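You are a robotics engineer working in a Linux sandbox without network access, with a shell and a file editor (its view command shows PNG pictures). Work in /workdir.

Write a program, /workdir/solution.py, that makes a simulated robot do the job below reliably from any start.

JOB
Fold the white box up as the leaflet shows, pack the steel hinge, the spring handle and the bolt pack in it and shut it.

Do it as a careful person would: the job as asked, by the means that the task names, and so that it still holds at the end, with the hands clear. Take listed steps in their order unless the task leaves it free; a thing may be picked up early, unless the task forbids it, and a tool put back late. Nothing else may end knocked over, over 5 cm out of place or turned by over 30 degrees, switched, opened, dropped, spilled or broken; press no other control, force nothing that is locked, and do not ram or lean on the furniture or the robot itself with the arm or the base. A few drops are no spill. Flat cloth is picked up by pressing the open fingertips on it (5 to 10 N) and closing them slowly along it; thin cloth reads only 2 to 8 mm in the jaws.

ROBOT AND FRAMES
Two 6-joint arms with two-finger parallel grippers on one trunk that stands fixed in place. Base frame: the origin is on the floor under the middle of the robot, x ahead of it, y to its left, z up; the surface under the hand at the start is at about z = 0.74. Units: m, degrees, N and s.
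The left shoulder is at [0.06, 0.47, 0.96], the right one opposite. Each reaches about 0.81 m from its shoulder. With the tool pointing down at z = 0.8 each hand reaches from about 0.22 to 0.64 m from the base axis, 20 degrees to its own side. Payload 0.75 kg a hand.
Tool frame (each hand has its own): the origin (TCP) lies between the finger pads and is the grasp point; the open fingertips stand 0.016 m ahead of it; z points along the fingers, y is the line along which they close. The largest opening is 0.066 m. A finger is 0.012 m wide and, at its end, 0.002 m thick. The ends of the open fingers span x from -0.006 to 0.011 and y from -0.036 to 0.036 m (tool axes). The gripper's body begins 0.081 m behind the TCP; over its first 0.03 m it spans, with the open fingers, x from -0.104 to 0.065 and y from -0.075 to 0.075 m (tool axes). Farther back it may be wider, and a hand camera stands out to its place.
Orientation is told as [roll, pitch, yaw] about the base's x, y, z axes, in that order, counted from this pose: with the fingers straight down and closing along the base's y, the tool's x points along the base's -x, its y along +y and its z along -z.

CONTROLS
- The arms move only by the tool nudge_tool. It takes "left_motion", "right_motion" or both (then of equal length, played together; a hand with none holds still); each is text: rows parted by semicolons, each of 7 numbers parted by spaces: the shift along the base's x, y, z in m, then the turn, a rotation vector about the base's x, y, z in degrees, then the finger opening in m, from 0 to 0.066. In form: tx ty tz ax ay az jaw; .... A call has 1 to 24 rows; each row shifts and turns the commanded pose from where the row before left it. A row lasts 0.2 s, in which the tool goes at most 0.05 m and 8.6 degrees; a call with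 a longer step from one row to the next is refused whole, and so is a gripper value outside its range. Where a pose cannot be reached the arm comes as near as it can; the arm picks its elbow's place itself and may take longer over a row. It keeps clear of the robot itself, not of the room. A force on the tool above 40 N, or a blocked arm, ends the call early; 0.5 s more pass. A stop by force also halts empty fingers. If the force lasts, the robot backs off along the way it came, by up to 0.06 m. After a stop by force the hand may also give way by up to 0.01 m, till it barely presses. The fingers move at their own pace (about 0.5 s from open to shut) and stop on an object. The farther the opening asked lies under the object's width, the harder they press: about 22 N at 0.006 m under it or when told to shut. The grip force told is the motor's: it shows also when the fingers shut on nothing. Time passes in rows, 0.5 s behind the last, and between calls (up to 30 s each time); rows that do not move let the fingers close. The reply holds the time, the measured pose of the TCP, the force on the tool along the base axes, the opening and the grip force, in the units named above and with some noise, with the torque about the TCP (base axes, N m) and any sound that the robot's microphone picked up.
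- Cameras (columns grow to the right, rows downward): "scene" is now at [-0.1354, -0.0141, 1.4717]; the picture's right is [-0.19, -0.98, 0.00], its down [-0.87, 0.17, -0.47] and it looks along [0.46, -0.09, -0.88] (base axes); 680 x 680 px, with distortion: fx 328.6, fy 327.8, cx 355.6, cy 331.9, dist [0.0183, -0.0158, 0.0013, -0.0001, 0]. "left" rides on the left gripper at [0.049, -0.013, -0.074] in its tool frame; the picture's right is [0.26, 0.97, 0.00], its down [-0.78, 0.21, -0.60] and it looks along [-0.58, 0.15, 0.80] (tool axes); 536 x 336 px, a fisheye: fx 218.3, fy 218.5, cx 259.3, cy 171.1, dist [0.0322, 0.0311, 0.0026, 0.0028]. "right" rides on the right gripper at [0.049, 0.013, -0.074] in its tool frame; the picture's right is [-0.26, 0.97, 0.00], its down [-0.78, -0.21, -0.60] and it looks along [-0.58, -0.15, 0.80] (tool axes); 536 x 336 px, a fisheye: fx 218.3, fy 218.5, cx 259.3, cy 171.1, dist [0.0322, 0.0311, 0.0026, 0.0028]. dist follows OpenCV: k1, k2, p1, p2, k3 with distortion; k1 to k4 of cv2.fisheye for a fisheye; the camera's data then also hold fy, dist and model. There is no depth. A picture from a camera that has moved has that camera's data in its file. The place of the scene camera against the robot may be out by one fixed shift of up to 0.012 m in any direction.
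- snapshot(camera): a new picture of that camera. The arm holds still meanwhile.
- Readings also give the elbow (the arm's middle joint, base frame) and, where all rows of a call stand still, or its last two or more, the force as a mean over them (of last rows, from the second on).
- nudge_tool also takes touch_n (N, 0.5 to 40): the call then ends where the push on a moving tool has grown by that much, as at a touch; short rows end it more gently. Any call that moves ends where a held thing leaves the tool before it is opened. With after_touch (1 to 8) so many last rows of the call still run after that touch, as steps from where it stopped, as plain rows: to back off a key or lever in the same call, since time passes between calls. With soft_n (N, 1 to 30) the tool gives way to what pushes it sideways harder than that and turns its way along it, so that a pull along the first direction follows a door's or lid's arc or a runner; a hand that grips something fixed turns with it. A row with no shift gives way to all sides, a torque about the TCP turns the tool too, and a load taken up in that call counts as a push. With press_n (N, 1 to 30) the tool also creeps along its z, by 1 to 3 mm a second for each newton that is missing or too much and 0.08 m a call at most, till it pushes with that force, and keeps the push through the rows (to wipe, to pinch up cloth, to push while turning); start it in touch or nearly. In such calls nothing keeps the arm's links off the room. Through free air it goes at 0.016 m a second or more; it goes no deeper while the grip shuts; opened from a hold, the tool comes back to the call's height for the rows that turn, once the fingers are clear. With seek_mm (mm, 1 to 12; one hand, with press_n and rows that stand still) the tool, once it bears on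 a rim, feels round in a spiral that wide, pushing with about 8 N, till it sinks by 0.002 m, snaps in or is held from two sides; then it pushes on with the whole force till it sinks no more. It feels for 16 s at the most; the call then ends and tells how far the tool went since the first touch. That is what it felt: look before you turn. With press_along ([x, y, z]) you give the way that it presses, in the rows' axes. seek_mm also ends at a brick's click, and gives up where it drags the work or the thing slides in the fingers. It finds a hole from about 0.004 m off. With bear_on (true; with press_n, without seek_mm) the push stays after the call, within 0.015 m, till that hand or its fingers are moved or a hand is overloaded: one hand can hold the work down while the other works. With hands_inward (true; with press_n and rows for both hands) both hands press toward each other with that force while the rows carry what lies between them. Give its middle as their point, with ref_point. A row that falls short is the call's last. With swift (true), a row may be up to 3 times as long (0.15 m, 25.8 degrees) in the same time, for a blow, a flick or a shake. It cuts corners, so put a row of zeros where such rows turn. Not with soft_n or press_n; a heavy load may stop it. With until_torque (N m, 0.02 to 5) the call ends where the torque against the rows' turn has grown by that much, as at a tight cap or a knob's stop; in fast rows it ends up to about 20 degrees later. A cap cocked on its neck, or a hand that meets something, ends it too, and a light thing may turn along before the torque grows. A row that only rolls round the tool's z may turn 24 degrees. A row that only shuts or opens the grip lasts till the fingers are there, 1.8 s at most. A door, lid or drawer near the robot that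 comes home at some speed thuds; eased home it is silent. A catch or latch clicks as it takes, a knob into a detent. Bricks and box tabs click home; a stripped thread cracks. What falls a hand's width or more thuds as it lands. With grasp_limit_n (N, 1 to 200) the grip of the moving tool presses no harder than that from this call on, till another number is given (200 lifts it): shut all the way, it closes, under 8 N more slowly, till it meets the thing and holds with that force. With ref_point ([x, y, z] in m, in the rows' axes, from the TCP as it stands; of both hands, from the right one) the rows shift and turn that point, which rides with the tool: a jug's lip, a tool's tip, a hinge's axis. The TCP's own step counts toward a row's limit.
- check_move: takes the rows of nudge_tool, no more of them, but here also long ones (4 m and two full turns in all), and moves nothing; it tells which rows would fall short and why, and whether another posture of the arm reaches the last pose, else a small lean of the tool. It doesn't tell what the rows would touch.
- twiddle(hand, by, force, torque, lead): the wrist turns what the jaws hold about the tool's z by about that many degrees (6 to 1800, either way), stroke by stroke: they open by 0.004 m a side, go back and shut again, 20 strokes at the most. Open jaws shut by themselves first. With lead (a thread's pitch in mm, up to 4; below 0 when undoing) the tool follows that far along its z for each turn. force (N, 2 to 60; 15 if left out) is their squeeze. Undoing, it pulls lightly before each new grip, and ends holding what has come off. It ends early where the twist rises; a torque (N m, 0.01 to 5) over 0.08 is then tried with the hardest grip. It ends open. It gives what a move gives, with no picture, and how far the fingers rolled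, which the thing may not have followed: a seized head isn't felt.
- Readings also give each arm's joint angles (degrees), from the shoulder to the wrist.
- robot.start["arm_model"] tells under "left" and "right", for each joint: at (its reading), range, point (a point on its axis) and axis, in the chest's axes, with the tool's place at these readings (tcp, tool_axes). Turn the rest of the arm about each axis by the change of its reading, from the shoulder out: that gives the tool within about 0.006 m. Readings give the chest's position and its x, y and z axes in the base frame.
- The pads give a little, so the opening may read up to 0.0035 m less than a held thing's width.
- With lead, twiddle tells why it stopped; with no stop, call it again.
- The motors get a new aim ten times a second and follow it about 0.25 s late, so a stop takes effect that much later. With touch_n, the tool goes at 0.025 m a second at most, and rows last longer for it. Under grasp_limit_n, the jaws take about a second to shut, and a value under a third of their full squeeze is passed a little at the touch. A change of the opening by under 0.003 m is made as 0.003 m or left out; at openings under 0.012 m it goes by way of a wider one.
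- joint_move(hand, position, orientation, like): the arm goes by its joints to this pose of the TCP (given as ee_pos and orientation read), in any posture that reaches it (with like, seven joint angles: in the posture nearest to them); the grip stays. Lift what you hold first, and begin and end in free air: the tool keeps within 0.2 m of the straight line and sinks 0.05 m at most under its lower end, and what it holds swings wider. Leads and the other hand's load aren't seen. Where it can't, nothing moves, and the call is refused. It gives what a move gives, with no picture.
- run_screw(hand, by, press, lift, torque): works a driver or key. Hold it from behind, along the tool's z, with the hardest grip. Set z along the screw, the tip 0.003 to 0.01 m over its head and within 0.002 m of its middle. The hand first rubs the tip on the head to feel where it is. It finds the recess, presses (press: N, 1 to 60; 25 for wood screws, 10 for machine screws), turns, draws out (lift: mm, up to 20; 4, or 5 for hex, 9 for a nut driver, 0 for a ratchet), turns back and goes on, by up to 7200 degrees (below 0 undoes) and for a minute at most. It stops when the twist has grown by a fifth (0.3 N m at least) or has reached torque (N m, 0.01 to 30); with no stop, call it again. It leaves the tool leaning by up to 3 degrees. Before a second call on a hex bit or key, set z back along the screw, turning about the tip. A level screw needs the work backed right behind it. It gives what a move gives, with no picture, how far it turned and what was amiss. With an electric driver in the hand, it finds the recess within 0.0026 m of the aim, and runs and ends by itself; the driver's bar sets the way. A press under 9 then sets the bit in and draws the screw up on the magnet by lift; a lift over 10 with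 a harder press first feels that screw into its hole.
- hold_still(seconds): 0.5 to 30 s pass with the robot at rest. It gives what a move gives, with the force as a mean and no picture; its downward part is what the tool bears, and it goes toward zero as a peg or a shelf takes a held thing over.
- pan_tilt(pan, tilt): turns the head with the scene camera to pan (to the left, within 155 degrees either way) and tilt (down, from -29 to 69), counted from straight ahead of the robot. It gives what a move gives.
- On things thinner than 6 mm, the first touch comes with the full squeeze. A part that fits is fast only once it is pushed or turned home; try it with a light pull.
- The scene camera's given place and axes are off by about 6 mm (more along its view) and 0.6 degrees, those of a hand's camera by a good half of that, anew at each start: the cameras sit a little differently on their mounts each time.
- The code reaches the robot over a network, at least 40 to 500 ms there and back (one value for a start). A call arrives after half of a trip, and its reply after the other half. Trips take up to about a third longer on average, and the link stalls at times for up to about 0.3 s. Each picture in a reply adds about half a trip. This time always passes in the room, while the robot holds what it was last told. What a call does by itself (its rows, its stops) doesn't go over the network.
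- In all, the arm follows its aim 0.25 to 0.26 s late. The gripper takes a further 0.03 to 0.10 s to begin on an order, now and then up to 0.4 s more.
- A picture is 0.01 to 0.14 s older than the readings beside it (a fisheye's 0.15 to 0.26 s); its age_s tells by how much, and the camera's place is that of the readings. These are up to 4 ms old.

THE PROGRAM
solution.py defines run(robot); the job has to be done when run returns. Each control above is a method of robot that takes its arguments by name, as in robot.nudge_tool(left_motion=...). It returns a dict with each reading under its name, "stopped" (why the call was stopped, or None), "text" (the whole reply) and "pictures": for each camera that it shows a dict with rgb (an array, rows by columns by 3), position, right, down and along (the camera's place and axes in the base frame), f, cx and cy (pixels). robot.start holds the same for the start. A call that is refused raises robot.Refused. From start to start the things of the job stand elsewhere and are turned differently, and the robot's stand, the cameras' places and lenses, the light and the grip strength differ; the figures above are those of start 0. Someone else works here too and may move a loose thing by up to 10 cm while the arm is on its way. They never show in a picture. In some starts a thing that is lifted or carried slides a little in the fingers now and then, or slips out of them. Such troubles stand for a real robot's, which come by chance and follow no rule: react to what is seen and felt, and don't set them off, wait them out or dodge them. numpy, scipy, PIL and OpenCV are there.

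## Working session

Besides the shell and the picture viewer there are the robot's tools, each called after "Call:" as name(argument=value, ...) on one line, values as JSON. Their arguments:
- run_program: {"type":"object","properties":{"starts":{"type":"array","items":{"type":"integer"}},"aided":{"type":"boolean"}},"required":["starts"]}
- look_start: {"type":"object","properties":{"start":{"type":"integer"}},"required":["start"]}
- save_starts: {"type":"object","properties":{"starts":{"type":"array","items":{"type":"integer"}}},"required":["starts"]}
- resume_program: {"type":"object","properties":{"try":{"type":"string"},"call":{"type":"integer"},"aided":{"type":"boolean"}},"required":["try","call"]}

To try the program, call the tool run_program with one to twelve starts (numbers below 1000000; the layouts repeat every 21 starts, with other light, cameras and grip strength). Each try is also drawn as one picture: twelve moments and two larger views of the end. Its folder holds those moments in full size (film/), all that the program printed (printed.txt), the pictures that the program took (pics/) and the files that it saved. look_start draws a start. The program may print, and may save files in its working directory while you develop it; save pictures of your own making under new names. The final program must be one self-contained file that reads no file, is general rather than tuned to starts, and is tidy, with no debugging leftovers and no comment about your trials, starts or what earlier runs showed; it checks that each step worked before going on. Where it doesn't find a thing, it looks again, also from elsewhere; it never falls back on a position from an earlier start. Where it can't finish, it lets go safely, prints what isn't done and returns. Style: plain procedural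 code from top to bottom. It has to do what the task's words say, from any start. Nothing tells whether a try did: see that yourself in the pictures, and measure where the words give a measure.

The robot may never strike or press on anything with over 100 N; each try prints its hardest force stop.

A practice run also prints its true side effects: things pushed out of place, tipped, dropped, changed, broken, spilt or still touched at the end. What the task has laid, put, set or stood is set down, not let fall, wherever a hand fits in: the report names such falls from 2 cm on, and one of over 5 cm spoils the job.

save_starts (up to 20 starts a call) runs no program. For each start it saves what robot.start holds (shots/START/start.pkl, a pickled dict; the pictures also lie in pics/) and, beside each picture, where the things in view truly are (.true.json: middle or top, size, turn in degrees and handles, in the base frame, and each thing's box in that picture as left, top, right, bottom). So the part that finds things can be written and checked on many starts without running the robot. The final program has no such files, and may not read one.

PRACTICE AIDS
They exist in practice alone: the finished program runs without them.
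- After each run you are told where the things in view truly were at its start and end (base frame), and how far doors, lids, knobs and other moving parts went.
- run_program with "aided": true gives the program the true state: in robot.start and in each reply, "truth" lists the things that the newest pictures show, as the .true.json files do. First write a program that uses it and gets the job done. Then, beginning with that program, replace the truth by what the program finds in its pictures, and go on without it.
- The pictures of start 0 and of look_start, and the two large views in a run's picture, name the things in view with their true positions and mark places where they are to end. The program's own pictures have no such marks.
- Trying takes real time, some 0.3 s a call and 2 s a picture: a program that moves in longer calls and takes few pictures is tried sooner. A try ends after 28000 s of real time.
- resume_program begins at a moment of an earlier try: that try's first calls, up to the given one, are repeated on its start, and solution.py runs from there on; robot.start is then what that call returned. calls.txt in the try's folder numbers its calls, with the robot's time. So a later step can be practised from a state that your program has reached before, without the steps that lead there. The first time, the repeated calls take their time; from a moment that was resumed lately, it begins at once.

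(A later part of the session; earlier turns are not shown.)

Call:
run_program(starts=[297,253,389,411,319,187,164,209,51,438], aided=true)

```text
start 297: the program ran to its end; ended at 147 s after 85 calls; force stops 0; side effects: none; picture: runs/079_start297/film.png
truly, at the start (base frame, m): white box middle [0.341, -0.291, 0.741], turned 134.0 degrees; steel hinge middle [0.477, 0.04, 0.749], turned -159.0 degrees; white box inside top [0.34, -0.292, 0.743], turned 134.0 degrees; spring handle middle [0.52, -0.04, 0.752], turned -131.0 degrees; bolt pack middle [0.642, -0.121, 0.75], turned -121.0 degrees; leaflet middle [0.585, -0.447, 0.873], turned -141.0 degrees; white box left side middle [0.42, -0.373, 0.741], turned to -0.0 degrees (shut 90.0, open 0.0); white box left back ear middle [0.342, -0.447, 0.741], turned to 0.0 degrees (shut 90.0, open 0.0); white box left front ear middle [0.497, -0.298, 0.741], turned to -0.0 degrees (shut 90.0, open 0.0); white box back wall middle [0.263, -0.366, 0.741], turned to -0.0 degrees (shut 90.0, open 0.0); white box front wall middle [0.419, -0.216, 0.741], turned to -0.0 degrees (shut 90.0, open 0.0); white box wall top middle [0.441, -0.195, 0.741], turned to -0.0 degrees (shut 90.0, open 0.0); white box left lid wing middle [0.257, -0.514, 0.741], turned to 0.0 degrees (shut 90.0, open 0.0); white box right side middle [0.263, -0.209, 0.741], turned to -0.0 degrees (shut 90.0, open 0.0); white box inner wall middle [0.462, -0.175, 0.741], turned to -0.0 degrees (shut 90.0, open 0.0); white box lid middle [0.189, -0.437, 0.741], turned to 0.0 degrees (shut 90.0, open 0.0)
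truly, at the end (base frame, m): white box middle [0.355, 0.005, 0.742], turned 134.0 degrees; steel hinge middle [0.592, 0.214, 0.749], turned 154.0 degrees; white box inside top [0.354, 0.004, 0.743], turned 134.0 degrees; spring handle middle [0.599, -0.231, 0.752], turned -156.0 degrees; bolt pack middle [0.642, -0.121, 0.75], turned -121.0 degrees; white box right front ear middle [0.354, 0.161, 0.742], turned to 0.0 degrees (shut 90.0, open 0.0); white box left lid wing middle [0.271, -0.218, 0.742], turned to 0.0 degrees (shut 90.0, open 0.0); white box right side middle [0.277, 0.087, 0.742], turned to 0.0 degrees (shut 90.0, open 0.0); leaflet middle [0.585, -0.447, 0.873], turned -141.0 degrees; white box lid flap middle [0.132, -0.209, 0.742], turned to 0.0 degrees (shut 90.0, open 0.0); white box left back ear middle [0.356, -0.151, 0.742], turned to 0.0 degrees (shut 90.0, open 0.0); white box inner wall middle [0.476, 0.121, 0.742], turned to -0.0 degrees (shut 90.0, open 0.0); white box wall top middle [0.455, 0.101, 0.742], turned to -0.0 degrees (shut 90.0, open 0.0); white box front wall middle [0.433, 0.08, 0.742], turned to 0.0 degrees (shut 90.0, open 0.0); white box lid middle [0.203, -0.141, 0.741], turned to 0.0 degrees (shut 90.0, open 0.0); white box right back ear middle [0.199, 0.012, 0.742], turned to 0.0 degrees (shut 90.0, open 0.0)
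truly, parts that move: white box left side turns from 90 (shut) to 0 (open) degrees: -0 at the start, -0 to -0 on the way, 0 at the end; white box left back ear turns from 90 (shut) to 0 (open) degrees: 0 at the start, 0 to 0 on the way, 0 at the end; white box left front ear turns from 90 (shut) to 0 (open) degrees: -0 at the start, -0 to -0 on the way, 0 at the end; white box back wall turns from 90 (shut) to 0 (open) degrees: -0 at the start, -0 to -0 on the way, -0 at the end; white box front wall turns from 90 (shut) to 0 (open) degrees: -0 at the start, -0 to -0 on the way, 0 at the end; white box wall top turns from 90 (shut) to 0 (open) degrees: -0 at the start, -0 to -0 on the way, -0 at the end; white box left lid wing turns from 90 (shut) to 0 (open) degrees: 0 at the start, 0 to 0 on the way, 0 at the end; white box right side turns from 90 (shut) to 0 (open) degrees: -0 at the start, -0 to -0 on the way, 0 at the end
end 85 s255 n247 a44

start 253: the program ran to its end; ended at 194 s after 97 calls; force stops 0; side effects: none; picture: runs/079_start253/film.png
truly, at the start (base frame, m): white box middle [0.393, -0.219, 0.741], turned 132.0 degrees; steel hinge middle [0.417, 0.062, 0.749], turned -133.0 degrees; white box inside top [0.392, -0.22, 0.743], turned 132.0 degrees; spring handle middle [0.554, -0.001, 0.752], turned -154.0 degrees; bolt pack middle [0.638, -0.125, 0.75], turned -98.0 degrees; leaflet middle [0.561, -0.478, 0.873], turned -138.0 degrees; white box left back ear middle [0.388, -0.375, 0.741], turned to 0.0 degrees (shut 90.0, open 0.0); white box left side middle [0.469, -0.304, 0.741], turned to -0.0 degrees (shut 90.0, open 0.0); white box right front ear middle [0.398, -0.063, 0.741], turned to -0.0 degrees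 (shut 90.0, open 0.0); white box back wall middle [0.313, -0.291, 0.741], turned to -0.0 degrees (shut 90.0, open 0.0); white box left lid wing middle [0.302, -0.438, 0.741], turned to 0.0 degrees (shut 90.0, open 0.0); white box left front ear middle [0.549, -0.232, 0.741], turned to -0.0 degrees (shut 90.0, open 0.0); white box right side middle [0.318, -0.135, 0.741], turned to -0.0 degrees (shut 90.0, open 0.0); white box lid middle [0.236, -0.36, 0.741], turned to 0.0 degrees (shut 90.0, open 0.0); white box front wall middle [0.474, -0.147, 0.741], turned to -0.0 degrees (shut 90.0, open 0.0); white box inner wall middle [0.518, -0.108, 0.741], turned to -0.0 degrees (shut 90.0, open 0.0)
truly, at the end (base frame, m): white box middle [0.377, -0.002, 0.742], turned 158.0 degrees; steel hinge middle [0.66, 0.076, 0.749], turned -34.0 degrees; white box inside top [0.376, -0.004, 0.743], turned 158.0 degrees; spring handle middle [0.628, 0.172, 0.752], turned 156.0 degrees; bolt pack middle [0.638, -0.125, 0.75], turned -98.0 degrees; white box lid flap middle [0.261, -0.289, 0.742], turned to 0.0 degrees (shut 90.0, open 0.0); white box right front ear middle [0.312, 0.14, 0.742], turned to 0.1 degrees (shut 90.0, open 0.0); white box left lid wing middle [0.391, -0.239, 0.742], turned to 0.1 degrees (shut 90.0, open 0.0); white box inner wall middle [0.439, 0.153, 0.742], turned to -0.0 degrees (shut 90.0, open 0.0); white box lid middle [0.298, -0.198, 0.741], turned to 0.0 degrees (shut 90.0, open 0.0); leaflet middle [0.561, -0.478, 0.873], turned -138.0 degrees; white box wall top middle [0.428, 0.126, 0.742], turned to 0.0 degrees (shut 90.0, open 0.0); white box front wall middle [0.417, 0.098, 0.742], turned to 0.1 degrees (shut 90.0, open 0.0); white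 box right lid wing middle [0.201, -0.163, 0.742], turned to 0.0 degrees (shut 90.0, open 0.0); white box right side middle [0.272, 0.04, 0.742], turned to 0.2 degrees (shut 90.0, open 0.0); white box left back ear middle [0.441, -0.144, 0.742], turned to 0.0 degrees (shut 90.0, open 0.0)
truly, parts that move: white box left back ear turns from 90 (shut) to 0 (open) degrees: 0 at the start, 0 to 0 on the way, 0 at the end; white box left side turns from 90 (shut) to 0 (open) degrees: -0 at the start, -0 to 0.2 on the way, 0.2 at the end; white box right front ear turns from 90 (shut) to 0 (open) degrees: -0 at the start, -0 to 0.1 on the way, 0.1 at the end; white box back wall turns from 90 (shut) to 0 (open) degrees: -0 at the start, -0 to -0 on the way, -0 at the end; white box left lid wing turns from 90 (shut) to 0 (open) degrees: 0 at the start, 0 to 0.1 on the way, 0.1 at the end; white box left front ear turns from 90 (shut) to 0 (open) degrees: -0 at the start, -0 to -0 on the way, 0 at the end; white box right side turns from 90 (shut) to 0 (open) degrees: -0 at the start, -0 to 0.2 on the way, 0.2 at the end; white box lid turns from 90 (shut) to 0 (open) degrees: 0 at the start, 0 to 0 on the way, 0 at the end
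end 97 s265 n268 a68

start 389: the program ran to its end; ended at 158 s after 97 calls; force stops 0; side effects: none; picture: runs/079_start389/film.png
truly, at the start (base frame, m): white box middle [0.403, -0.241, 0.741], turned 127.0 degrees; steel hinge middle [0.481, 0.034, 0.749], turned -133.0 degrees; white box inside top [0.402, -0.242, 0.743], turned 127.0 degrees; spring handle middle [0.573, 0.019, 0.752], turned -152.0 degrees; bolt pack middle [0.631, -0.068, 0.75], turned -112.0 degrees; white box left side middle [0.471, -0.332, 0.741], turned to -0.0 degrees (shut 90.0, open 0.0); white box back wall middle [0.317, -0.306, 0.741], turned to -0.0 degrees (shut 90.0, open 0.0); white box front wall middle [0.49, -0.176, 0.741], turned to -0.0 degrees (shut 90.0, open 0.0); white box right front ear middle [0.422, -0.086, 0.741], turned to -0.0 degrees (shut 90.0, open 0.0); white box left back ear middle [0.385, -0.396, 0.741], turned to 0.0 degrees (shut 90.0, open 0.0); white box right side middle [0.335, -0.151, 0.741], turned to -0.0 degrees (shut 90.0, open 0.0); white box left front ear middle [0.557, -0.267, 0.741], turned to -0.0 degrees (shut 90.0, open 0.0); white box wall top middle [0.514, -0.158, 0.741], turned to -0.0 degrees (shut 90.0, open 0.0); leaflet middle [0.609, -0.446, 0.873], turned -142.0 degrees; white box right back ear middle [0.249, -0.215, 0.741], turned to 0.0 degrees (shut 90.0, open 0.0); white box inner wall middle [0.537, -0.141, 0.741], turned to -0.0 degrees (shut 90.0, open 0.0)
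truly, at the end (base frame, m): white box middle [0.379, 0.001, 0.741], turned 158.0 degrees; steel hinge middle [0.594, 0.216, 0.749], turned -25.0 degrees; white box inside top [0.378, -0.001, 0.743], turned 158.0 degrees; spring handle middle [0.679, -0.144, 0.752], turned -152.0 degrees; bolt pack middle [0.631, -0.068, 0.75], turned -112.0 degrees; white box lid flap middle [0.264, -0.287, 0.742], turned to 0.0 degrees (shut 90.0, open 0.0); white box right front ear middle [0.313, 0.142, 0.742], turned to 0.1 degrees (shut 90.0, open 0.0); white box left lid wing middle [0.395, -0.237, 0.742], turned to 0.2 degrees (shut 90.0, open 0.0); white box inner wall middle [0.44, 0.156, 0.742], turned to -0.0 degrees (shut 90.0, open 0.0); white box lid middle [0.301, -0.196, 0.741], turned to 0.0 degrees (shut 90.0, open 0.0); white box wall top middle [0.43, 0.129, 0.742], turned to 0.0 degrees (shut 90.0, open 0.0); white box front wall middle [0.419, 0.101, 0.742], turned to 0.0 degrees (shut 90.0, open 0.0); leaflet middle [0.609, -0.446, 0.873], turned -142.0 degrees; white box right lid wing middle [0.204, -0.161, 0.742], turned to 0.1 degrees (shut 90.0, open 0.0); white box right side middle [0.273, 0.042, 0.742], turned to 0.2 degrees (shut 90.0, open 0.0); white box left back ear middle [0.444, -0.141, 0.742], turned to 0.0 degrees (shut 90.0, open 0.0)
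truly, parts that move: white box left side turns from 90 (shut) to 0 (open) degrees: -0 at the start, -0 to 0.2 on the way, 0.2 at the end; white box back wall turns from 90 (shut) to 0 (open) degrees: -0 at the start, -0 to -0 on the way, 0 at the end; white box front wall turns from 90 (shut) to 0 (open) degrees: -0 at the start, -0 to -0 on the way, 0 at the end; white box right front ear turns from 90 (shut) to 0 (open) degrees: -0 at the start, -0 to 0.1 on the way, 0.1 at the end; white box left back ear turns from 90 (shut) to 0 (open) degrees: 0 at the start, 0 to 0 on the way, 0 at the end; white box right side turns from 90 (shut) to 0 (open) degrees: -0 at the start, -0 to 0.2 on the way, 0.2 at the end; white box left front ear turns from 90 (shut) to 0 (open) degrees: -0 at the start, -0 to -0 on the way, 0 at the end; white box wall top turns from 90 (shut) to 0 (open) degrees: -0 at the start, -0 to -0 on the way, 0 at the end
end 97 s269 n267 a68

start 411: the program ran to its end; ended at 200 s after 115 calls; force stops 0; side effects: none; picture: runs/079_start411/film.png
truly, at the start (base frame, m): white box middle [0.296, -0.248, 0.741], turned 126.0 degrees; steel hinge middle [0.484, 0.035, 0.749], turned -138.0 degrees; white box inside top [0.295, -0.249, 0.743], turned 126.0 degrees; spring handle middle [0.564, 0.015, 0.752], turned -126.0 degrees; bolt pack middle [0.594, -0.097, 0.75], turned -150.0 degrees; white box left front ear middle [0.449, -0.276, 0.741], turned to -0.0 degrees (shut 90.0, open 0.0); white box right front ear middle [0.316, -0.093, 0.741], turned to -0.0 degrees (shut 90.0, open 0.0); white box left side middle [0.363, -0.339, 0.741], turned to -0.0 degrees (shut 90.0, open 0.0); leaflet middle [0.553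, -0.49, 0.873], turned -137.0 degrees; white box front wall middle [0.384, -0.184, 0.741], turned to -0.0 degrees (shut 90.0, open 0.0); white box wall top middle [0.408, -0.167, 0.741], turned to -0.0 degrees (shut 90.0, open 0.0); white box inner wall middle [0.432, -0.149, 0.741], turned to -0.0 degrees (shut 90.0, open 0.0); white box right side middle [0.229, -0.156, 0.741], turned to -0.0 degrees (shut 90.0, open 0.0); white box left back ear middle [0.275, -0.403, 0.741], turned to 0.0 degrees (shut 90.0, open 0.0); white box back wall middle [0.208, -0.312, 0.741], turned to -0.0 degrees (shut 90.0, open 0.0); white box left lid wing middle [0.183, -0.457, 0.741], turned to 0.0 degrees (shut 90.0, open 0.0)
truly, at the end (base frame, m): white box middle [0.377, 0.009, 0.741], turned 149.0 degrees; steel hinge middle [0.576, -0.193, 0.749], turned -151.0 degrees; white box inside top [0.376, 0.008, 0.743], turned 149.0 degrees; spring handle middle [0.565, -0.259, 0.752], turned -156.0 degrees; bolt pack middle [0.631, -0.101, 0.75], turned -147.0 degrees; white box right front ear middle [0.335, 0.16, 0.742], turned to 0.1 degrees (shut 90.0, open 0.0); white box lid flap middle [0.217, -0.256, 0.742], turned to 0.0 degrees (shut 90.0, open 0.0); white box left lid wing middle [0.354, -0.227, 0.742], turned to 0.1 degrees (shut 90.0, open 0.0); leaflet middle [0.553, -0.49, 0.873], turned -137.0 degrees; white box lid middle [0.268, -0.172, 0.741], turned to 0.0 degrees (shut 90.0, open 0.0); white box inner wall middle [0.463, 0.153, 0.742], turned to 0.0 degrees (shut 90.0, open 0.0); white box wall top middle [0.448, 0.128, 0.742], turned to 0.1 degrees (shut 90.0, open 0.0); white box right side middle [0.28, 0.068, 0.742], turned to 0.0 degrees (shut 90.0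, open 0.0); white box front wall middle [0.433, 0.102, 0.742], turned to 0.0 degrees (shut 90.0, open 0.0); white box left back ear middle [0.418, -0.141, 0.742], turned to 0.0 degrees (shut 90.0, open 0.0); white box right lid wing middle [0.178, -0.122, 0.742], turned to 0.1 degrees (shut 90.0, open 0.0)
truly, parts that move: white box left front ear turns from 90 (shut) to 0 (open) degrees: -0 at the start, -0 to 0.1 on the way, 0.1 at the end; white box right front ear turns from 90 (shut) to 0 (open) degrees: -0 at the start, -0 to 0.1 on the way, 0.1 at the end; white box left side turns from 90 (shut) to 0 (open) degrees: -0 at the start, -0 to 0.1 on the way, 0.1 at the end; white box front wall turns from 90 (shut) to 0 (open) degrees: -0 at the start, -0 to 0.1 on the way, 0 at the end; white box wall top turns from 90 (shut) to 0 (open) degrees: -0 at the start, -0 to 0.1 on the way, 0.1 at the end; white box inner wall turns from 90 (shut) to 0 (open) degrees: -0 at the start, -0 to -0 on the way, 0 at the end; white box right side turns from 90 (shut) to 0 (open) degrees: -0 at the start, -0 to -0 on the way, 0 at the end; white box left back ear turns from 90 (shut) to 0 (open) degrees: 0 at the start, 0 to 0 on the way, 0 at the end
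end 115 s273 n260 a59

start 319: the program ran to its end; ended at 185 s after 104 calls; force stops 0; side effects: none; picture: runs/079_start319/film.png
truly, at the start (base frame, m): white box middle [0.332, -0.27, 0.741], turned 110.0 degrees; steel hinge middle [0.505, 0.082, 0.749], turned -147.0 degrees; white box inside top [0.33, -0.271, 0.743], turned 110.0 degrees; spring handle middle [0.381, 0.016, 0.752], turned -164.0 degrees; bolt pack middle [0.503, -0.056, 0.75], turned -135.0 degrees; white box left front ear middle [0.471, -0.34, 0.741], turned to -0.0 degrees (shut 90.0, open 0.0); white box left side middle [0.37, -0.377, 0.741], turned to -0.0 degrees (shut 90.0, open 0.0); leaflet middle [0.481, -0.535, 0.873], turned -131.0 degrees; white box right front ear middle [0.395, -0.128, 0.741], turned to -0.0 degrees (shut 90.0, open 0.0); white box front wall middle [0.434, -0.234, 0.741], turned to -0.0 degrees (shut 90.0, open 0.0); white box wall top middle [0.462, -0.224, 0.741], turned to -0.0 degrees (shut 90.0, open 0.0); white box inner wall middle [0.49, -0.214, 0.741], turned to -0.0 degrees (shut 90.0, open 0.0); white box right side middle [0.294, -0.164, 0.741], turned to -0.0 degrees (shut 90.0, open 0.0); white box left back ear middle [0.269, -0.413, 0.741], turned to 0.0 degrees (shut 90.0, open 0.0); white box back wall middle [0.23, -0.307, 0.741], turned to -0.0 degrees (shut 90.0, open 0.0); white box right back ear middle [0.193, -0.2, 0.741], turned to 0.0 degrees (shut 90.0, open 0.0)
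truly, at the end (base frame, m): white box middle [0.357, 0.008, 0.742], turned 133.0 degrees; steel hinge middle [0.672, 0.106, 0.749], turned 149.0 degrees; white box inside top [0.355, 0.007, 0.743], turned 133.0 degrees; spring handle middle [0.591, 0.199, 0.752], turned 154.0 degrees; bolt pack middle [0.604, -0.215, 0.75], turned -155.0 degrees; leaflet middle [0.481, -0.535, 0.873], turned -131.0 degrees; white box right front ear middle [0.357, 0.164, 0.742], turned to 0.1 degrees (shut 90.0, open 0.0); white box left lid wing middle [0.271, -0.214, 0.742], turned to 0.0 degrees (shut 90.0, open 0.0); white box right side middle [0.279, 0.091, 0.742], turned to 0.0 degrees (shut 90.0, open 0.0); white box lid flap middle [0.131, -0.204, 0.742], turned to 0.0 degrees (shut 90.0, open 0.0); white box inner wall middle [0.478, 0.123, 0.742], turned to 0.0 degrees (shut 90.0, open 0.0); white box wall top middle [0.457, 0.103, 0.742], turned to 0.0 degrees (shut 90.0, open 0.0); white box left back ear middle [0.356, -0.148, 0.742], turned to 0.0 degrees (shut 90.0, open 0.0); white box front wall middle [0.435, 0.083, 0.742], turned to 0.0 degrees (shut 90.0, open 0.0); white box lid middle [0.203, -0.137, 0.741], turned to 0.0 degrees (shut 90.0, open 0.0); white box right back ear middle [0.201, 0.017, 0.742], turned to 0.0 degrees (shut 90.0, open 0.0)
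truly, parts that move: white box left front ear turns from 90 (shut) to 0 (open) degrees: -0 at the start, -0 to -0 on the way, 0 at the end; white box left side turns from 90 (shut) to 0 (open) degrees: -0 at the start, -0 to -0 on the way, 0 at the end; white box right front ear turns from 90 (shut) to 0 (open) degrees: -0 at the start, -0 to 0.1 on the way, 0.1 at the end; white box front wall turns from 90 (shut) to 0 (open) degrees: -0 at the start, -0 to -0 on the way, 0 at the end; white box wall top turns from 90 (shut) to 0 (open) degrees: -0 at the start, -0 to -0 on the way, 0 at the end; white box inner wall turns from 90 (shut) to 0 (open) degrees: -0 at the start, -0 to -0 on the way, 0 at the end; white box right side turns from 90 (shut) to 0 (open) degrees: -0 at the start, -0 to -0 on the way, 0 at the end; white box left back ear turns from 90 (shut) to 0 (open) degrees: 0 at the start, 0 to 0 on the way, 0 at the end
end 104 s258 n247 a43

start 187: the program ran to its end; ended at 189 s after 115 calls; force stops 0; side effects: none; picture: runs/079_start187/film.png
truly, at the start (base frame, m): white box middle [0.409, -0.227, 0.741], turned 124.0 degrees; steel hinge middle [0.4, 0.058, 0.749], turned -146.0 degrees; white box inside top [0.407, -0.228, 0.743], turned 124.0 degrees; spring handle middle [0.502, -0.016, 0.752], turned -120.0 degrees; bolt pack middle [0.586, -0.038, 0.75], turned -92.0 degrees; white box back wall middle [0.318, -0.287, 0.741], turned to -0.0 degrees (shut 90.0, open 0.0); white box left back ear middle [0.381, -0.381, 0.741], turned to 0.0 degrees (shut 90.0, open 0.0); white box lid middle [0.232, -0.344, 0.741], turned to 0.0 degrees (shut 90.0, open 0.0); white box right back ear middle [0.256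, -0.193, 0.741], turned to 0.0 degrees (shut 90.0, open 0.0); white box left side middle [0.471, -0.322, 0.741], turned to -0.0 degrees (shut 90.0, open 0.0); white box right side middle [0.346, -0.133, 0.741], turned to -0.0 degrees (shut 90.0, open 0.0); white box left lid wing middle [0.286, -0.431, 0.741], turned to 0.0 degrees (shut 90.0, open 0.0); white box right lid wing middle [0.173, -0.261, 0.741], turned to 0.0 degrees (shut 90.0, open 0.0); leaflet middle [0.483, -0.544, 0.873], turned -144.0 degrees; white box front wall middle [0.499, -0.168, 0.741], turned to -0.0 degrees (shut 90.0, open 0.0); white box right front ear middle [0.436, -0.074, 0.741], turned to -0.0 degrees (shut 90.0, open 0.0)
truly, at the end (base frame, m): white box middle [0.373, -0.001, 0.741], turned 155.0 degrees; steel hinge middle [0.679, -0.132, 0.749], turned -150.0 degrees; white box inside top [0.372, -0.003, 0.743], turned 155.0 degrees; spring handle middle [0.641, 0.168, 0.752], turned -30.0 degrees; bolt pack middle [0.651, -0.062, 0.75], turned -140.0 degrees; white box lid flap middle [0.242, -0.282, 0.742], turned to 0.0 degrees (shut 90.0, open 0.0); white box right front ear middle [0.316, 0.144, 0.742], turned to 0.0 degrees (shut 90.0, open 0.0); leaflet middle [0.483, -0.544, 0.873], turned -144.0 degrees; white box left lid wing middle [0.375, -0.239, 0.742], turned to 0.1 degrees (shut 90.0, open 0.0); white box inner wall middle [0.444, 0.151, 0.742], turned to -0.0 degrees (shut 90.0, open 0.0); white box lid middle [0.284, -0.193, 0.741], turned to 0.0 degrees (shut 90.0, open 0.0); white box wall top middle [0.431, 0.124, 0.742], turned to 0.0 degrees (shut 90.0, open 0.0); white box front wall middle [0.419, 0.097, 0.742], turned to 0.0 degrees (shut 90.0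, open 0.0); white box right side middle [0.27, 0.047, 0.742], turned to 0.2 degrees (shut 90.0, open 0.0); white box right lid wing middle [0.19, -0.152, 0.742], turned to 0.1 degrees (shut 90.0, open 0.0); white box left back ear middle [0.43, -0.146, 0.742], turned to 0.0 degrees (shut 90.0, open 0.0)
truly, parts that move: white box back wall turns from 90 (shut) to 0 (open) degrees: -0 at the start, -0 to -0 on the way, -0 at the end; white box left back ear turns from 90 (shut) to 0 (open) degrees: 0 at the start, 0 to 0 on the way, 0 at the end; white box lid turns from 90 (shut) to 0 (open) degrees: 0 at the start, 0 to 0 on the way, 0 at the end; white box right back ear turns from 90 (shut) to 0 (open) degrees: 0 at the start, 0 to 0 on the way, 0 at the end; white box left side turns from 90 (shut) to 0 (open) degrees: -0 at the start, -0 to 0.2 on the way, 0.2 at the end; white box right side turns from 90 (shut) to 0 (open) degrees: -0 at the start, -0 to 0.2 on the way, 0.2 at the end; white box left lid wing turns from 90 (shut) to 0 (open) degrees: 0 at the start, 0 to 0.1 on the way, 0.1 at the end; white box right lid wing turns from 90 (shut) to 0 (open) degrees: 0 at the start, 0 to 0.1 on the way, 0.1 at the end
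end 115 s263 n264 a65

start 164: the program ran to its end; ended at 174 s after 104 calls; force stops 0; side effects: none; picture: runs/079_start164/film.png
truly, at the start (base frame, m): white box middle [0.395, -0.26, 0.741], turned 108.0 degrees; steel hinge middle [0.455, 0.042, 0.749], turned -127.0 degrees; white box inside top [0.393, -0.26, 0.743], turned 108.0 degrees; spring handle middle [0.555, 0.004, 0.752], turned -116.0 degrees; bolt pack middle [0.621, -0.114, 0.75], turned -130.0 degrees; white box back wall middle [0.292, -0.294, 0.741], turned to -0.0 degrees (shut 90.0, open 0.0); white box right side middle [0.36, -0.152, 0.741], turned to -0.0 degrees (shut 90.0, open 0.0); white box right back ear middle [0.258, -0.186, 0.741], turned to 0.0 degrees (shut 90.0, open 0.0); white box left side middle [0.43, -0.367, 0.741], turned to -0.0 degrees (shut 90.0, open 0.0); white box left back ear middle [0.328, -0.401, 0.741], turned to 0.0 degrees (shut 90.0, open 0.0); white box front wall middle [0.498, -0.226, 0.741], turned to -0.0 degrees (shut 90.0, open 0.0); white box lid middle [0.194, -0.326, 0.741], turned to 0.0 degrees (shut 90.0, open 0.0); white box right front ear middle [0.462, -0.119, 0.741], turned to -0.0 degrees (shut 90.0, open 0.0); white box right lid wing middle [0.159, -0.229, 0.741], turned to 0.0 degrees (shut 90.0, open 0.0); white box wall top middle [0.526, -0.217, 0.741], turned to -0.0 degrees (shut 90.0, open 0.0); white box left front ear middle [0.532, -0.334, 0.741], turned to -0.0 degrees (shut 90.0, open 0.0)
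truly, at the end (base frame, m): white box middle [0.356, 0.014, 0.741], turned 133.0 degrees; steel hinge middle [0.595, 0.213, 0.749], turned -26.0 degrees; white box inside top [0.355, 0.013, 0.743], turned 133.0 degrees; spring handle middle [0.662, -0.175, 0.752], turned -159.0 degrees; bolt pack middle [0.649, -0.105, 0.75], turned -147.0 degrees; white box right front ear middle [0.358, 0.17, 0.742], turned to 0.1 degrees (shut 90.0, open 0.0); white box left lid wing middle [0.269, -0.207, 0.742], turned to 0.0 degrees (shut 90.0, open 0.0); white box right side middle [0.279, 0.097, 0.742], turned to 0.0 degrees (shut 90.0, open 0.0); white box inner wall middle [0.479, 0.128, 0.742], turned to -0.0 degrees (shut 90.0, open 0.0); white box wall top middle [0.457, 0.108, 0.742], turned to -0.0 degrees (shut 90.0, open 0.0); leaflet middle [0.597, -0.469, 0.873], turned -141.0 degrees; white box front wall middle [0.435, 0.088, 0.742], turned to 0.0 degrees (shut 90.0, open 0.0); white box lid flap middle [0.13, -0.197, 0.742], turned to 0.0 degrees (shut 90.0, open 0.0); white box left back ear middle [0.355, -0.142, 0.742], turned to 0.1 degrees (shut 90.0, open 0.0); white box lid middle [0.202, -0.13, 0.741], turned to -0.0 degrees (shut 90.0, open 0.0); white box right back ear middle [0.2, 0.023, 0.742], turned to 0.1 degrees (shut 90.0, open 0.0)
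truly, parts that move: white box back wall turns from 90 (shut) to 0 (open) degrees: -0 at the start, -0 to -0 on the way, 0 at the end; white box right side turns from 90 (shut) to 0 (open) degrees: -0 at the start, -0 to -0 on the way, 0 at the end; white box right back ear turns from 90 (shut) to 0 (open) degrees: 0 at the start, 0 to 0.1 on the way, 0.1 at the end; white box left side turns from 90 (shut) to 0 (open) degrees: -0 at the start, -0 to -0 on the way, 0 at the end; white box left back ear turns from 90 (shut) to 0 (open) degrees: 0 at the start, 0 to 0.1 on the way, 0.1 at the end; white box front wall turns from 90 (shut) to 0 (open) degrees: -0 at the start, -0 to -0 on the way, 0 at the end; white box lid turns from 90 (shut) to 0 (open) degrees: 0 at the start, 0 to 0 on the way, -0 at the end; white box right front ear turns from 90 (shut) to 0 (open) degrees: -0 at the start, -0 to 0.1 on the way, 0.1 at the end
end 104 s262 n242 a43

start 209: the program ran to its end; ended at 182 s after 104 calls; force stops 0; side effects: none; picture: runs/079_start209/film.png
truly, at the start (base frame, m): white box middle [0.342, -0.239, 0.741], turned 101.0 degrees; steel hinge middle [0.485, 0.053, 0.749], turned -150.0 degrees; white box inside top [0.341, -0.239, 0.743], turned 101.0 degrees; spring handle middle [0.516, -0.016, 0.752], turned -124.0 degrees; bolt pack middle [0.573, -0.068, 0.75], turned -119.0 degrees; white box left side middle [0.364, -0.35, 0.741], turned to -0.0 degrees (shut 90.0, open 0.0); white box left front ear middle [0.47, -0.328, 0.741], turned to -0.0 degrees (shut 90.0, open 0.0); white box front wall middle [0.449, -0.217, 0.741], turned to -0.0 degrees (shut 90.0, open 0.0); white box wall top middle [0.478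, -0.212, 0.741], turned to -0.0 degrees (shut 90.0, open 0.0); leaflet middle [0.518, -0.528, 0.873], turned -145.0 degrees; white box left back ear middle [0.259, -0.37, 0.741], turned to 0.0 degrees (shut 90.0, open 0.0); white box inner wall middle [0.507, -0.206, 0.741], turned to -0.0 degrees (shut 90.0, open 0.0); white box back wall middle [0.236, -0.26, 0.741], turned to -0.0 degrees (shut 90.0, open 0.0); white box right front ear middle [0.426, -0.107, 0.741], turned to -0.0 degrees (shut 90.0, open 0.0); white box right side middle [0.32, -0.128, 0.741], turned to -0.0 degrees (shut 90.0, open 0.0); white box right back ear middle [0.215, -0.149, 0.741], turned to 0.0 degrees (shut 90.0, open 0.0)
truly, at the end (base frame, m): white box middle [0.371, 0.001, 0.741], turned 138.0 degrees; steel hinge middle [0.588, 0.215, 0.749], turned 154.0 degrees; white box inside top [0.37, 0.0, 0.743], turned 138.0 degrees; spring handle middle [0.631, -0.193, 0.752], turned -155.0 degrees; bolt pack middle [0.62, -0.131, 0.75], turned -148.0 degrees; white box right front ear middle [0.358, 0.157, 0.742], turned to 0.1 degrees (shut 90.0, open 0.0); white box left lid wing middle [0.305, -0.227, 0.742], turned to 0.1 degrees (shut 90.0, open 0.0); leaflet middle [0.518, -0.528, 0.873], turned -145.0 degrees; white box lid flap middle [0.165, -0.23, 0.742], turned to 0.0 degrees (shut 90.0, open 0.0); white box right side middle [0.286, 0.076, 0.742], turned to 0.1 degrees (shut 90.0, open 0.0); white box inner wall middle [0.482, 0.126, 0.742], turned to -0.0 degrees (shut 90.0, open 0.0); white box lid middle [0.23, -0.157, 0.741], turned to -0.0 degrees (shut 90.0, open 0.0); white box wall top middle [0.463, 0.104, 0.742], turned to -0.0 degrees (shut 90.0, open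 0.0); white box front wall middle [0.443, 0.082, 0.742], turned to 0.0 degrees (shut 90.0, open 0.0); white box left back ear middle [0.384, -0.154, 0.742], turned to 0.0 degrees (shut 90.0, open 0.0); white box right back ear middle [0.215, -0.004, 0.742], turned to 0.1 degrees (shut 90.0, open 0.0)
truly, parts that move: white box left side turns from 90 (shut) to 0 (open) degrees: -0 at the start, -0 to 0.1 on the way, 0.1 at the end; white box left front ear turns from 90 (shut) to 0 (open) degrees: -0 at the start, -0 to 0.1 on the way, 0.1 at the end; white box front wall turns from 90 (shut) to 0 (open) degrees: -0 at the start, -0 to -0 on the way, 0 at the end; white box wall top turns from 90 (shut) to 0 (open) degrees: -0 at the start, -0 to -0 on the way, -0 at the end; white box left back ear turns from 90 (shut) to 0 (open) degrees: 0 at the start, 0 to 0 on the way, 0 at the end; white box inner wall turns from 90 (shut) to 0 (open) degrees: -0 at the start, -0 to -0 on the way, -0 at the end; white box back wall turns from 90 (shut) to 0 (open) degrees: -0 at the start, -0 to -0 on the way, 0 at the end; white box right front ear turns from 90 (shut) to 0 (open) degrees: -0 at the start, -0 to 0.1 on the way, 0.1 at the end
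end 104 s263 n262 a48

start 51: the program ran to its end; ended at 139 s after 86 calls; force stops 0; side effects: none; picture: runs/079_start51/film.png
truly, at the start (base frame, m): white box middle [0.313, -0.263, 0.741], turned 102.0 degrees; steel hinge middle [0.38, 0.017, 0.749], turned -171.0 degrees; white box inside top [0.311, -0.264, 0.743], turned 102.0 degrees; spring handle middle [0.527, 0.024, 0.752], turned -106.0 degrees; bolt pack middle [0.591, -0.184, 0.75], turned -148.0 degrees; white box right side middle [0.289, -0.153, 0.741], turned to -0.0 degrees (shut 90.0, open 0.0); white box right front ear middle [0.395, -0.131, 0.741], turned to -0.0 degrees (shut 90.0, open 0.0); white box right back ear middle [0.184, -0.175, 0.741], turned to 0.0 degrees (shut 90.0, open 0.0); white box left side middle [0.336, -0.374, 0.741], turned to -0.0 degrees (shut 90.0, open 0.0); white box left front ear middle [0.441, -0.352, 0.741], turned to -0.0 degrees (shut 90.0, open 0.0); white box front wall middle [0.419, -0.241, 0.741], turned to -0.0 degrees (shut 90.0, open 0.0); white box wall top middle [0.448, -0.235, 0.741], turned to -0.0 degrees (shut 90.0, open 0.0); white box inner wall middle [0.477, -0.229, 0.741], turned to -0.0 degrees (shut 90.0, open 0.0); leaflet middle [0.511, -0.546, 0.873], turned -132.0 degrees; white box left back ear middle [0.23, -0.396, 0.741], turned to 0.0 degrees (shut 90.0, open 0.0); white box back wall middle [0.207, -0.286, 0.741], turned to -0.0 degrees (shut 90.0, open 0.0)
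truly, at the end (base frame, m): white box middle [0.358, 0.012, 0.742], turned 134.0 degrees; steel hinge middle [0.592, 0.219, 0.749], turned 155.0 degrees; white box inside top [0.357, 0.011, 0.743], turned 134.0 degrees; spring handle middle [0.644, -0.089, 0.752], turned -146.0 degrees; bolt pack middle [0.591, -0.184, 0.75], turned -148.0 degrees; white box right front ear middle [0.357, 0.168, 0.742], turned to 0.0 degrees (shut 90.0, open 0.0); leaflet middle [0.511, -0.546, 0.873], turned -132.0 degrees; white box left lid wing middle [0.274, -0.211, 0.742], turned to 0.0 degrees (shut 90.0, open 0.0); white box right side middle [0.279, 0.093, 0.742], turned to 0.1 degrees (shut 90.0, open 0.0); white box inner wall middle [0.479, 0.128, 0.742], turned to -0.0 degrees (shut 90.0, open 0.0); white box lid flap middle [0.135, -0.203, 0.741], turned to 0.0 degrees (shut 90.0, open 0.0); white box wall top middle [0.458, 0.107, 0.742], turned to -0.0 degrees (shut 90.0, open 0.0); white box left back ear middle [0.359, -0.144, 0.742], turned to 0.0 degrees (shut 90.0, open 0.0); white box front wall middle [0.436, 0.087, 0.742], turned to 0.0 degrees (shut 90.0, open 0.0); white box lid middle [0.206, -0.135, 0.741], turned to 0.0 degrees (shut 90.0, open 0.0); white box right back ear middle [0.202, 0.019, 0.742], turned to 0.0 degrees (shut 90.0, open 0.0)
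truly, parts that move: white box right side turns from 90 (shut) to 0 (open) degrees: -0 at the start, -0 to 0.1 on the way, 0.1 at the end; white box right front ear turns from 90 (shut) to 0 (open) degrees: -0 at the start, -0 to -0 on the way, 0 at the end; white box right back ear turns from 90 (shut) to 0 (open) degrees: 0 at the start, 0 to 0 on the way, 0 at the end; white box left side turns from 90 (shut) to 0 (open) degrees: -0 at the start, -0 to -0 on the way, 0 at the end; white box left front ear turns from 90 (shut) to 0 (open) degrees: -0 at the start, -0 to -0 on the way, 0 at the end; white box front wall turns from 90 (shut) to 0 (open) degrees: -0 at the start, -0 to -0 on the way, 0 at the end; white box wall top turns from 90 (shut) to 0 (open) degrees: -0 at the start, -0 to -0 on the way, -0 at the end; white box inner wall turns from 90 (shut) to 0 (open) degrees: -0 at the start, -0 to -0 on the way, -0 at the end
end 86 s262 n245 a44

start 438: the program ran to its end; ended at 126 s after 85 calls; force stops 0; side effects: none; picture: runs/079_start438/film.png
truly, at the start (base frame, m): white box middle [0.362, -0.149, 0.741], turned 135.0 degrees; steel hinge middle [0.443, 0.084, 0.749], turned -148.0 degrees; white box inside top [0.361, -0.15, 0.743], turned 135.0 degrees; spring handle middle [0.587, 0.113, 0.752], turned -171.0 degrees; bolt pack middle [0.646, -0.122, 0.75], turned -166.0 degrees; white box right front ear middle [0.357, 0.007, 0.741], turned to -0.0 degrees (shut 90.0, open 0.0); white box right side middle [0.282, -0.07, 0.741], turned to -0.0 degrees (shut 90.0, open 0.0); white box inner wall middle [0.48, -0.03, 0.741], turned to -0.0 degrees (shut 90.0, open 0.0); white box wall top middle [0.459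, -0.051, 0.741], turned to -0.0 degrees (shut 90.0, open 0.0); white box front wall middle [0.438, -0.072, 0.741], turned to -0.0 degrees (shut 90.0, open 0.0); white box back wall middle [0.286, -0.226, 0.741], turned to -0.0 degrees (shut 90.0, open 0.0); white box right back ear middle [0.206, -0.147, 0.741], turned to 0.0 degrees (shut 90.0, open 0.0); white box left side middle [0.443, -0.229, 0.741], turned to -0.0 degrees (shut 90.0, open 0.0); white box left back ear middle [0.367, -0.305, 0.741], turned to 0.0 degrees (shut 90.0, open 0.0); white box lid middle [0.214, -0.3, 0.741], turned to 0.0 degrees (shut 90.0, open 0.0); white box right lid wing middle [0.139, -0.23, 0.741], turned to 0.0 degrees (shut 90.0, open 0.0)
truly, at the end (base frame, m): white box middle [0.355, 0.013, 0.742], turned 133.0 degrees; steel hinge middle [0.641, 0.269, 0.749], turned 161.0 degrees; white box inside top [0.354, 0.012, 0.743], turned 133.0 degrees; spring handle middle [0.584, 0.209, 0.752], turned 152.0 degrees; bolt pack middle [0.646, -0.122, 0.75], turned -166.0 degrees; white box right front ear middle [0.356, 0.169, 0.742], turned to 0.0 degrees (shut 90.0, open 0.0); white box left lid wing middle [0.27, -0.209, 0.742], turned to 0.0 degrees (shut 90.0, open 0.0); white box right side middle [0.278, 0.095, 0.742], turned to 0.1 degrees (shut 90.0, open 0.0); white box inner wall middle [0.477, 0.128, 0.742], turned to -0.0 degrees (shut 90.0, open 0.0); white box wall top middle [0.456, 0.108, 0.742], turned to -0.0 degrees (shut 90.0, open 0.0); white box front wall middle [0.434, 0.087, 0.742], turned to 0.0 degrees (shut 90.0, open 0.0); leaflet middle [0.604, -0.464, 0.873], turned -134.0 degrees; white box lid flap middle [0.131, -0.2, 0.742], turned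 to 0.0 degrees (shut 90.0, open 0.0); white box left back ear middle [0.355, -0.143, 0.742], turned to 0.0 degrees (shut 90.0, open 0.0); white box lid middle [0.202, -0.132, 0.741], turned to 0.0 degrees (shut 90.0, open 0.0); white box right back ear middle [0.2, 0.021, 0.742], turned to 0.0 degrees (shut 90.0, open 0.0)
truly, parts that move: white box right front ear turns from 90 (shut) to 0 (open) degrees: -0 at the start, -0 to -0 on the way, 0 at the end; white box right side turns from 90 (shut) to 0 (open) degrees: -0 at the start, -0 to 0.1 on the way, 0.1 at the end; white box inner wall turns from 90 (shut) to 0 (open) degrees: -0 at the start, -0 to -0 on the way, -0 at the end; white box wall top turns from 90 (shut) to 0 (open) degrees: -0 at the start, -0 to -0 on the way, -0 at the end; white box front wall turns from 90 (shut) to 0 (open) degrees: -0 at the start, -0 to -0 on the way, 0 at the end; white box back wall turns from 90 (shut) to 0 (open) degrees: -0 at the start, -0 to -0 on the way, -0 at the end; white box right back ear turns from 90 (shut) to 0 (open) degrees: 0 at the start, 0 to 0 on the way, 0 at the end; white box left side turns from 90 (shut) to 0 (open) degrees: -0 at the start, -0 to -0 on the way, 0 at the end
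end 85 s260 n242 a43
```

```bash
cd /workdir/dev; for r in 079_start253 079_start389 079_start411 079_start187 079_start209 079_start297; do echo $r; awk '/== tow/{p=1} /== second_survey/{p=0} p' ../runs/$r/trace.txt | sed -n '3,9p' | sed -E 's/ +/ /g' | cut -c1-100; done
```

```text
079_start253
 75 s123 n433 a42 | r 75,-49,6 e -1,1,-2 F 1,-0,4 j30 L12
 76 s124 n433 a42 | r 75,-49,6 e -1,1,-2 F -1,1,8 j30 L12
 77 s136 n436 a42 | r 99,-51,6 e -2,-1,-2 F -8,1,5 j30 L12
 79 s264 n293 a65 | r 93,-58,8 e 2,-15,-4 F -10,-2,8 j30 L27
 80 s263 n283 a66 | r 93,-43,8 e 4,-16,-4 F 8,-3,3 j30 L28
 81 s266 n281 a67 | r 97,-41,8 e 6,1,-4 F -14,-0,16 j30 L28
 82 s259 n283 a67 | r 76,-43,28 e -5,0,-28 F 11,1,-4 j30 L26
079_start389
 75 s115 n455 a37 | r 75,-50,5 e -2,0,-3 F -1,-0,4 j30 L12
 76 s115 n455 a37 | r 75,-50,5 e -2,-0,-3 F -0,-0,7 j30 L12
 77 s129 n460 a38 | r 98,-51,5 e -2,-1,-3 F -8,-1,4 j30 L12
 79 s265 n296 a65 | r 92,-56,8 e 1,-14,-4 F -9,-2,8 j30 L27
 80 s266 n291 a66 | r 94,-49,8 e 4,-20,-4 F 1,-3,7 j30 L28
 81 s267 n291 a66 | r 95,-48,8 e 3,-5,-4 F -11,-1,11 j30 L28
 82 s261 n291 a66 | r 77,-44,34 e -4,-1,-22 F 11,1,-3 j30 L25
079_start411
 93 s34 n385 a36 | r 74,-48,7 e -3,2,-2 F -0,-0,3 j30 L12
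 94 s34 n385 a36 | r 74,-48,5 e -3,2,-3 F -2,-1,10 j30 L12
 95 s45 n387 a36 | r 99,-49,5 e -2,1,-3 F -7,0,6 j30 L12
 97 s250 n283 a56 | r 93,-52,8 e 2,-9,-3 F -11,-1,8 j30 L27
 98 s251 n282 a56 | r 94,-51,8 e 5,-17,-3 F 10,-2,1 j30 L27
 99 s255 n280 a57 | r 97,-49,8 e 6,-6,-4 F -10,-2,15 j30 L28
100 s246 n280 a57 | r 78,-46,30 e -3,-3,-27 F 11,0,-4 j30 L26
079_start187
 93 s127 n455 a32 | r 74,-50,5 e -3,0,-3 F -1,0,4 j30 L12
 94 s127 n455 a32 | r 74,-50,5 e -2,0,-3 F -2,1,8 j30 L12
 95 s139 n460 a32 | r 100,-51,5 e -1,-1,-3 F -5,-0,3 j30 L12
 97 s267 n301 a60 | r 95,-58,9 e 3,-16,-3 F -6,-3,9 j30 L27
 98 s266 n294 a61 | r 93,-48,9 e 5,-21,-3 F 8,-2,3 j29 L28
 99 s268 n291 a62 | r 96,-41,8 e 4,2,-3 F -11,1,14 j30 L28
100 s262 n292 a62 | r 76,-43,34 e -5,-0,-23 F 10,0,-4 j30 L26
079_start209
 93 s73 n411 a11 | r 75,-51,6 e -2,-1,-2 F -1,0,4 j30 L12
 94 s73 n411 a11 | r 75,-51,6 e -2,-1,-2 F -0,0,7 j30 L12
 95 s83 n416 a12 | r 99,-49,6 e -2,1,-2 F -6,-1,6 j30 L12
 98 s267 n266 a48 | r 93,-57,8 e 2,-14,-3 F -9,-2,10 j30 L28
 99 s269 n264 a48 | r 93,-55,8 e 4,-26,-4 F 8,-4,6 j29 L28
100 s269 n262 a48 | r 95,-52,8 e 4,-9,-4 F -12,-2,13 j30 L28
101 s263 n262 a48 | r 74,-43,32 e -6,-1,-24 F 9,1,-4 j30 L26
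079_start297
 75 s35 n447 a44 | r 74,-50,7 e -2,0,-1 F 0,0,2 j30 L12
 76 s35 n447 a44 | r 75,-50,6 e -2,0,-2 F -3,1,11 j30 L12
 77 s47 n449 a44 | r 99,-53,6 e -1,-3,-2 F -7,1,8 j30 L12
 79 s267 n257 a45 | r 93,-56,7 e 2,-13,-5 F -9,-2,8 j30 L27
 80 s267 n254 a44 | r 93,-54,7 e 4,-24,-5 F 9,-3,5 j29 L28
 81 s267 n249 a45 | r 95,-48,7 e 4,-5,-5 F -14,-1,16 j30 L28
 82 s255 n247 a44 | r 76,-45,30 e -4,-2,-26 F 9,0,-4 j30 L26
```

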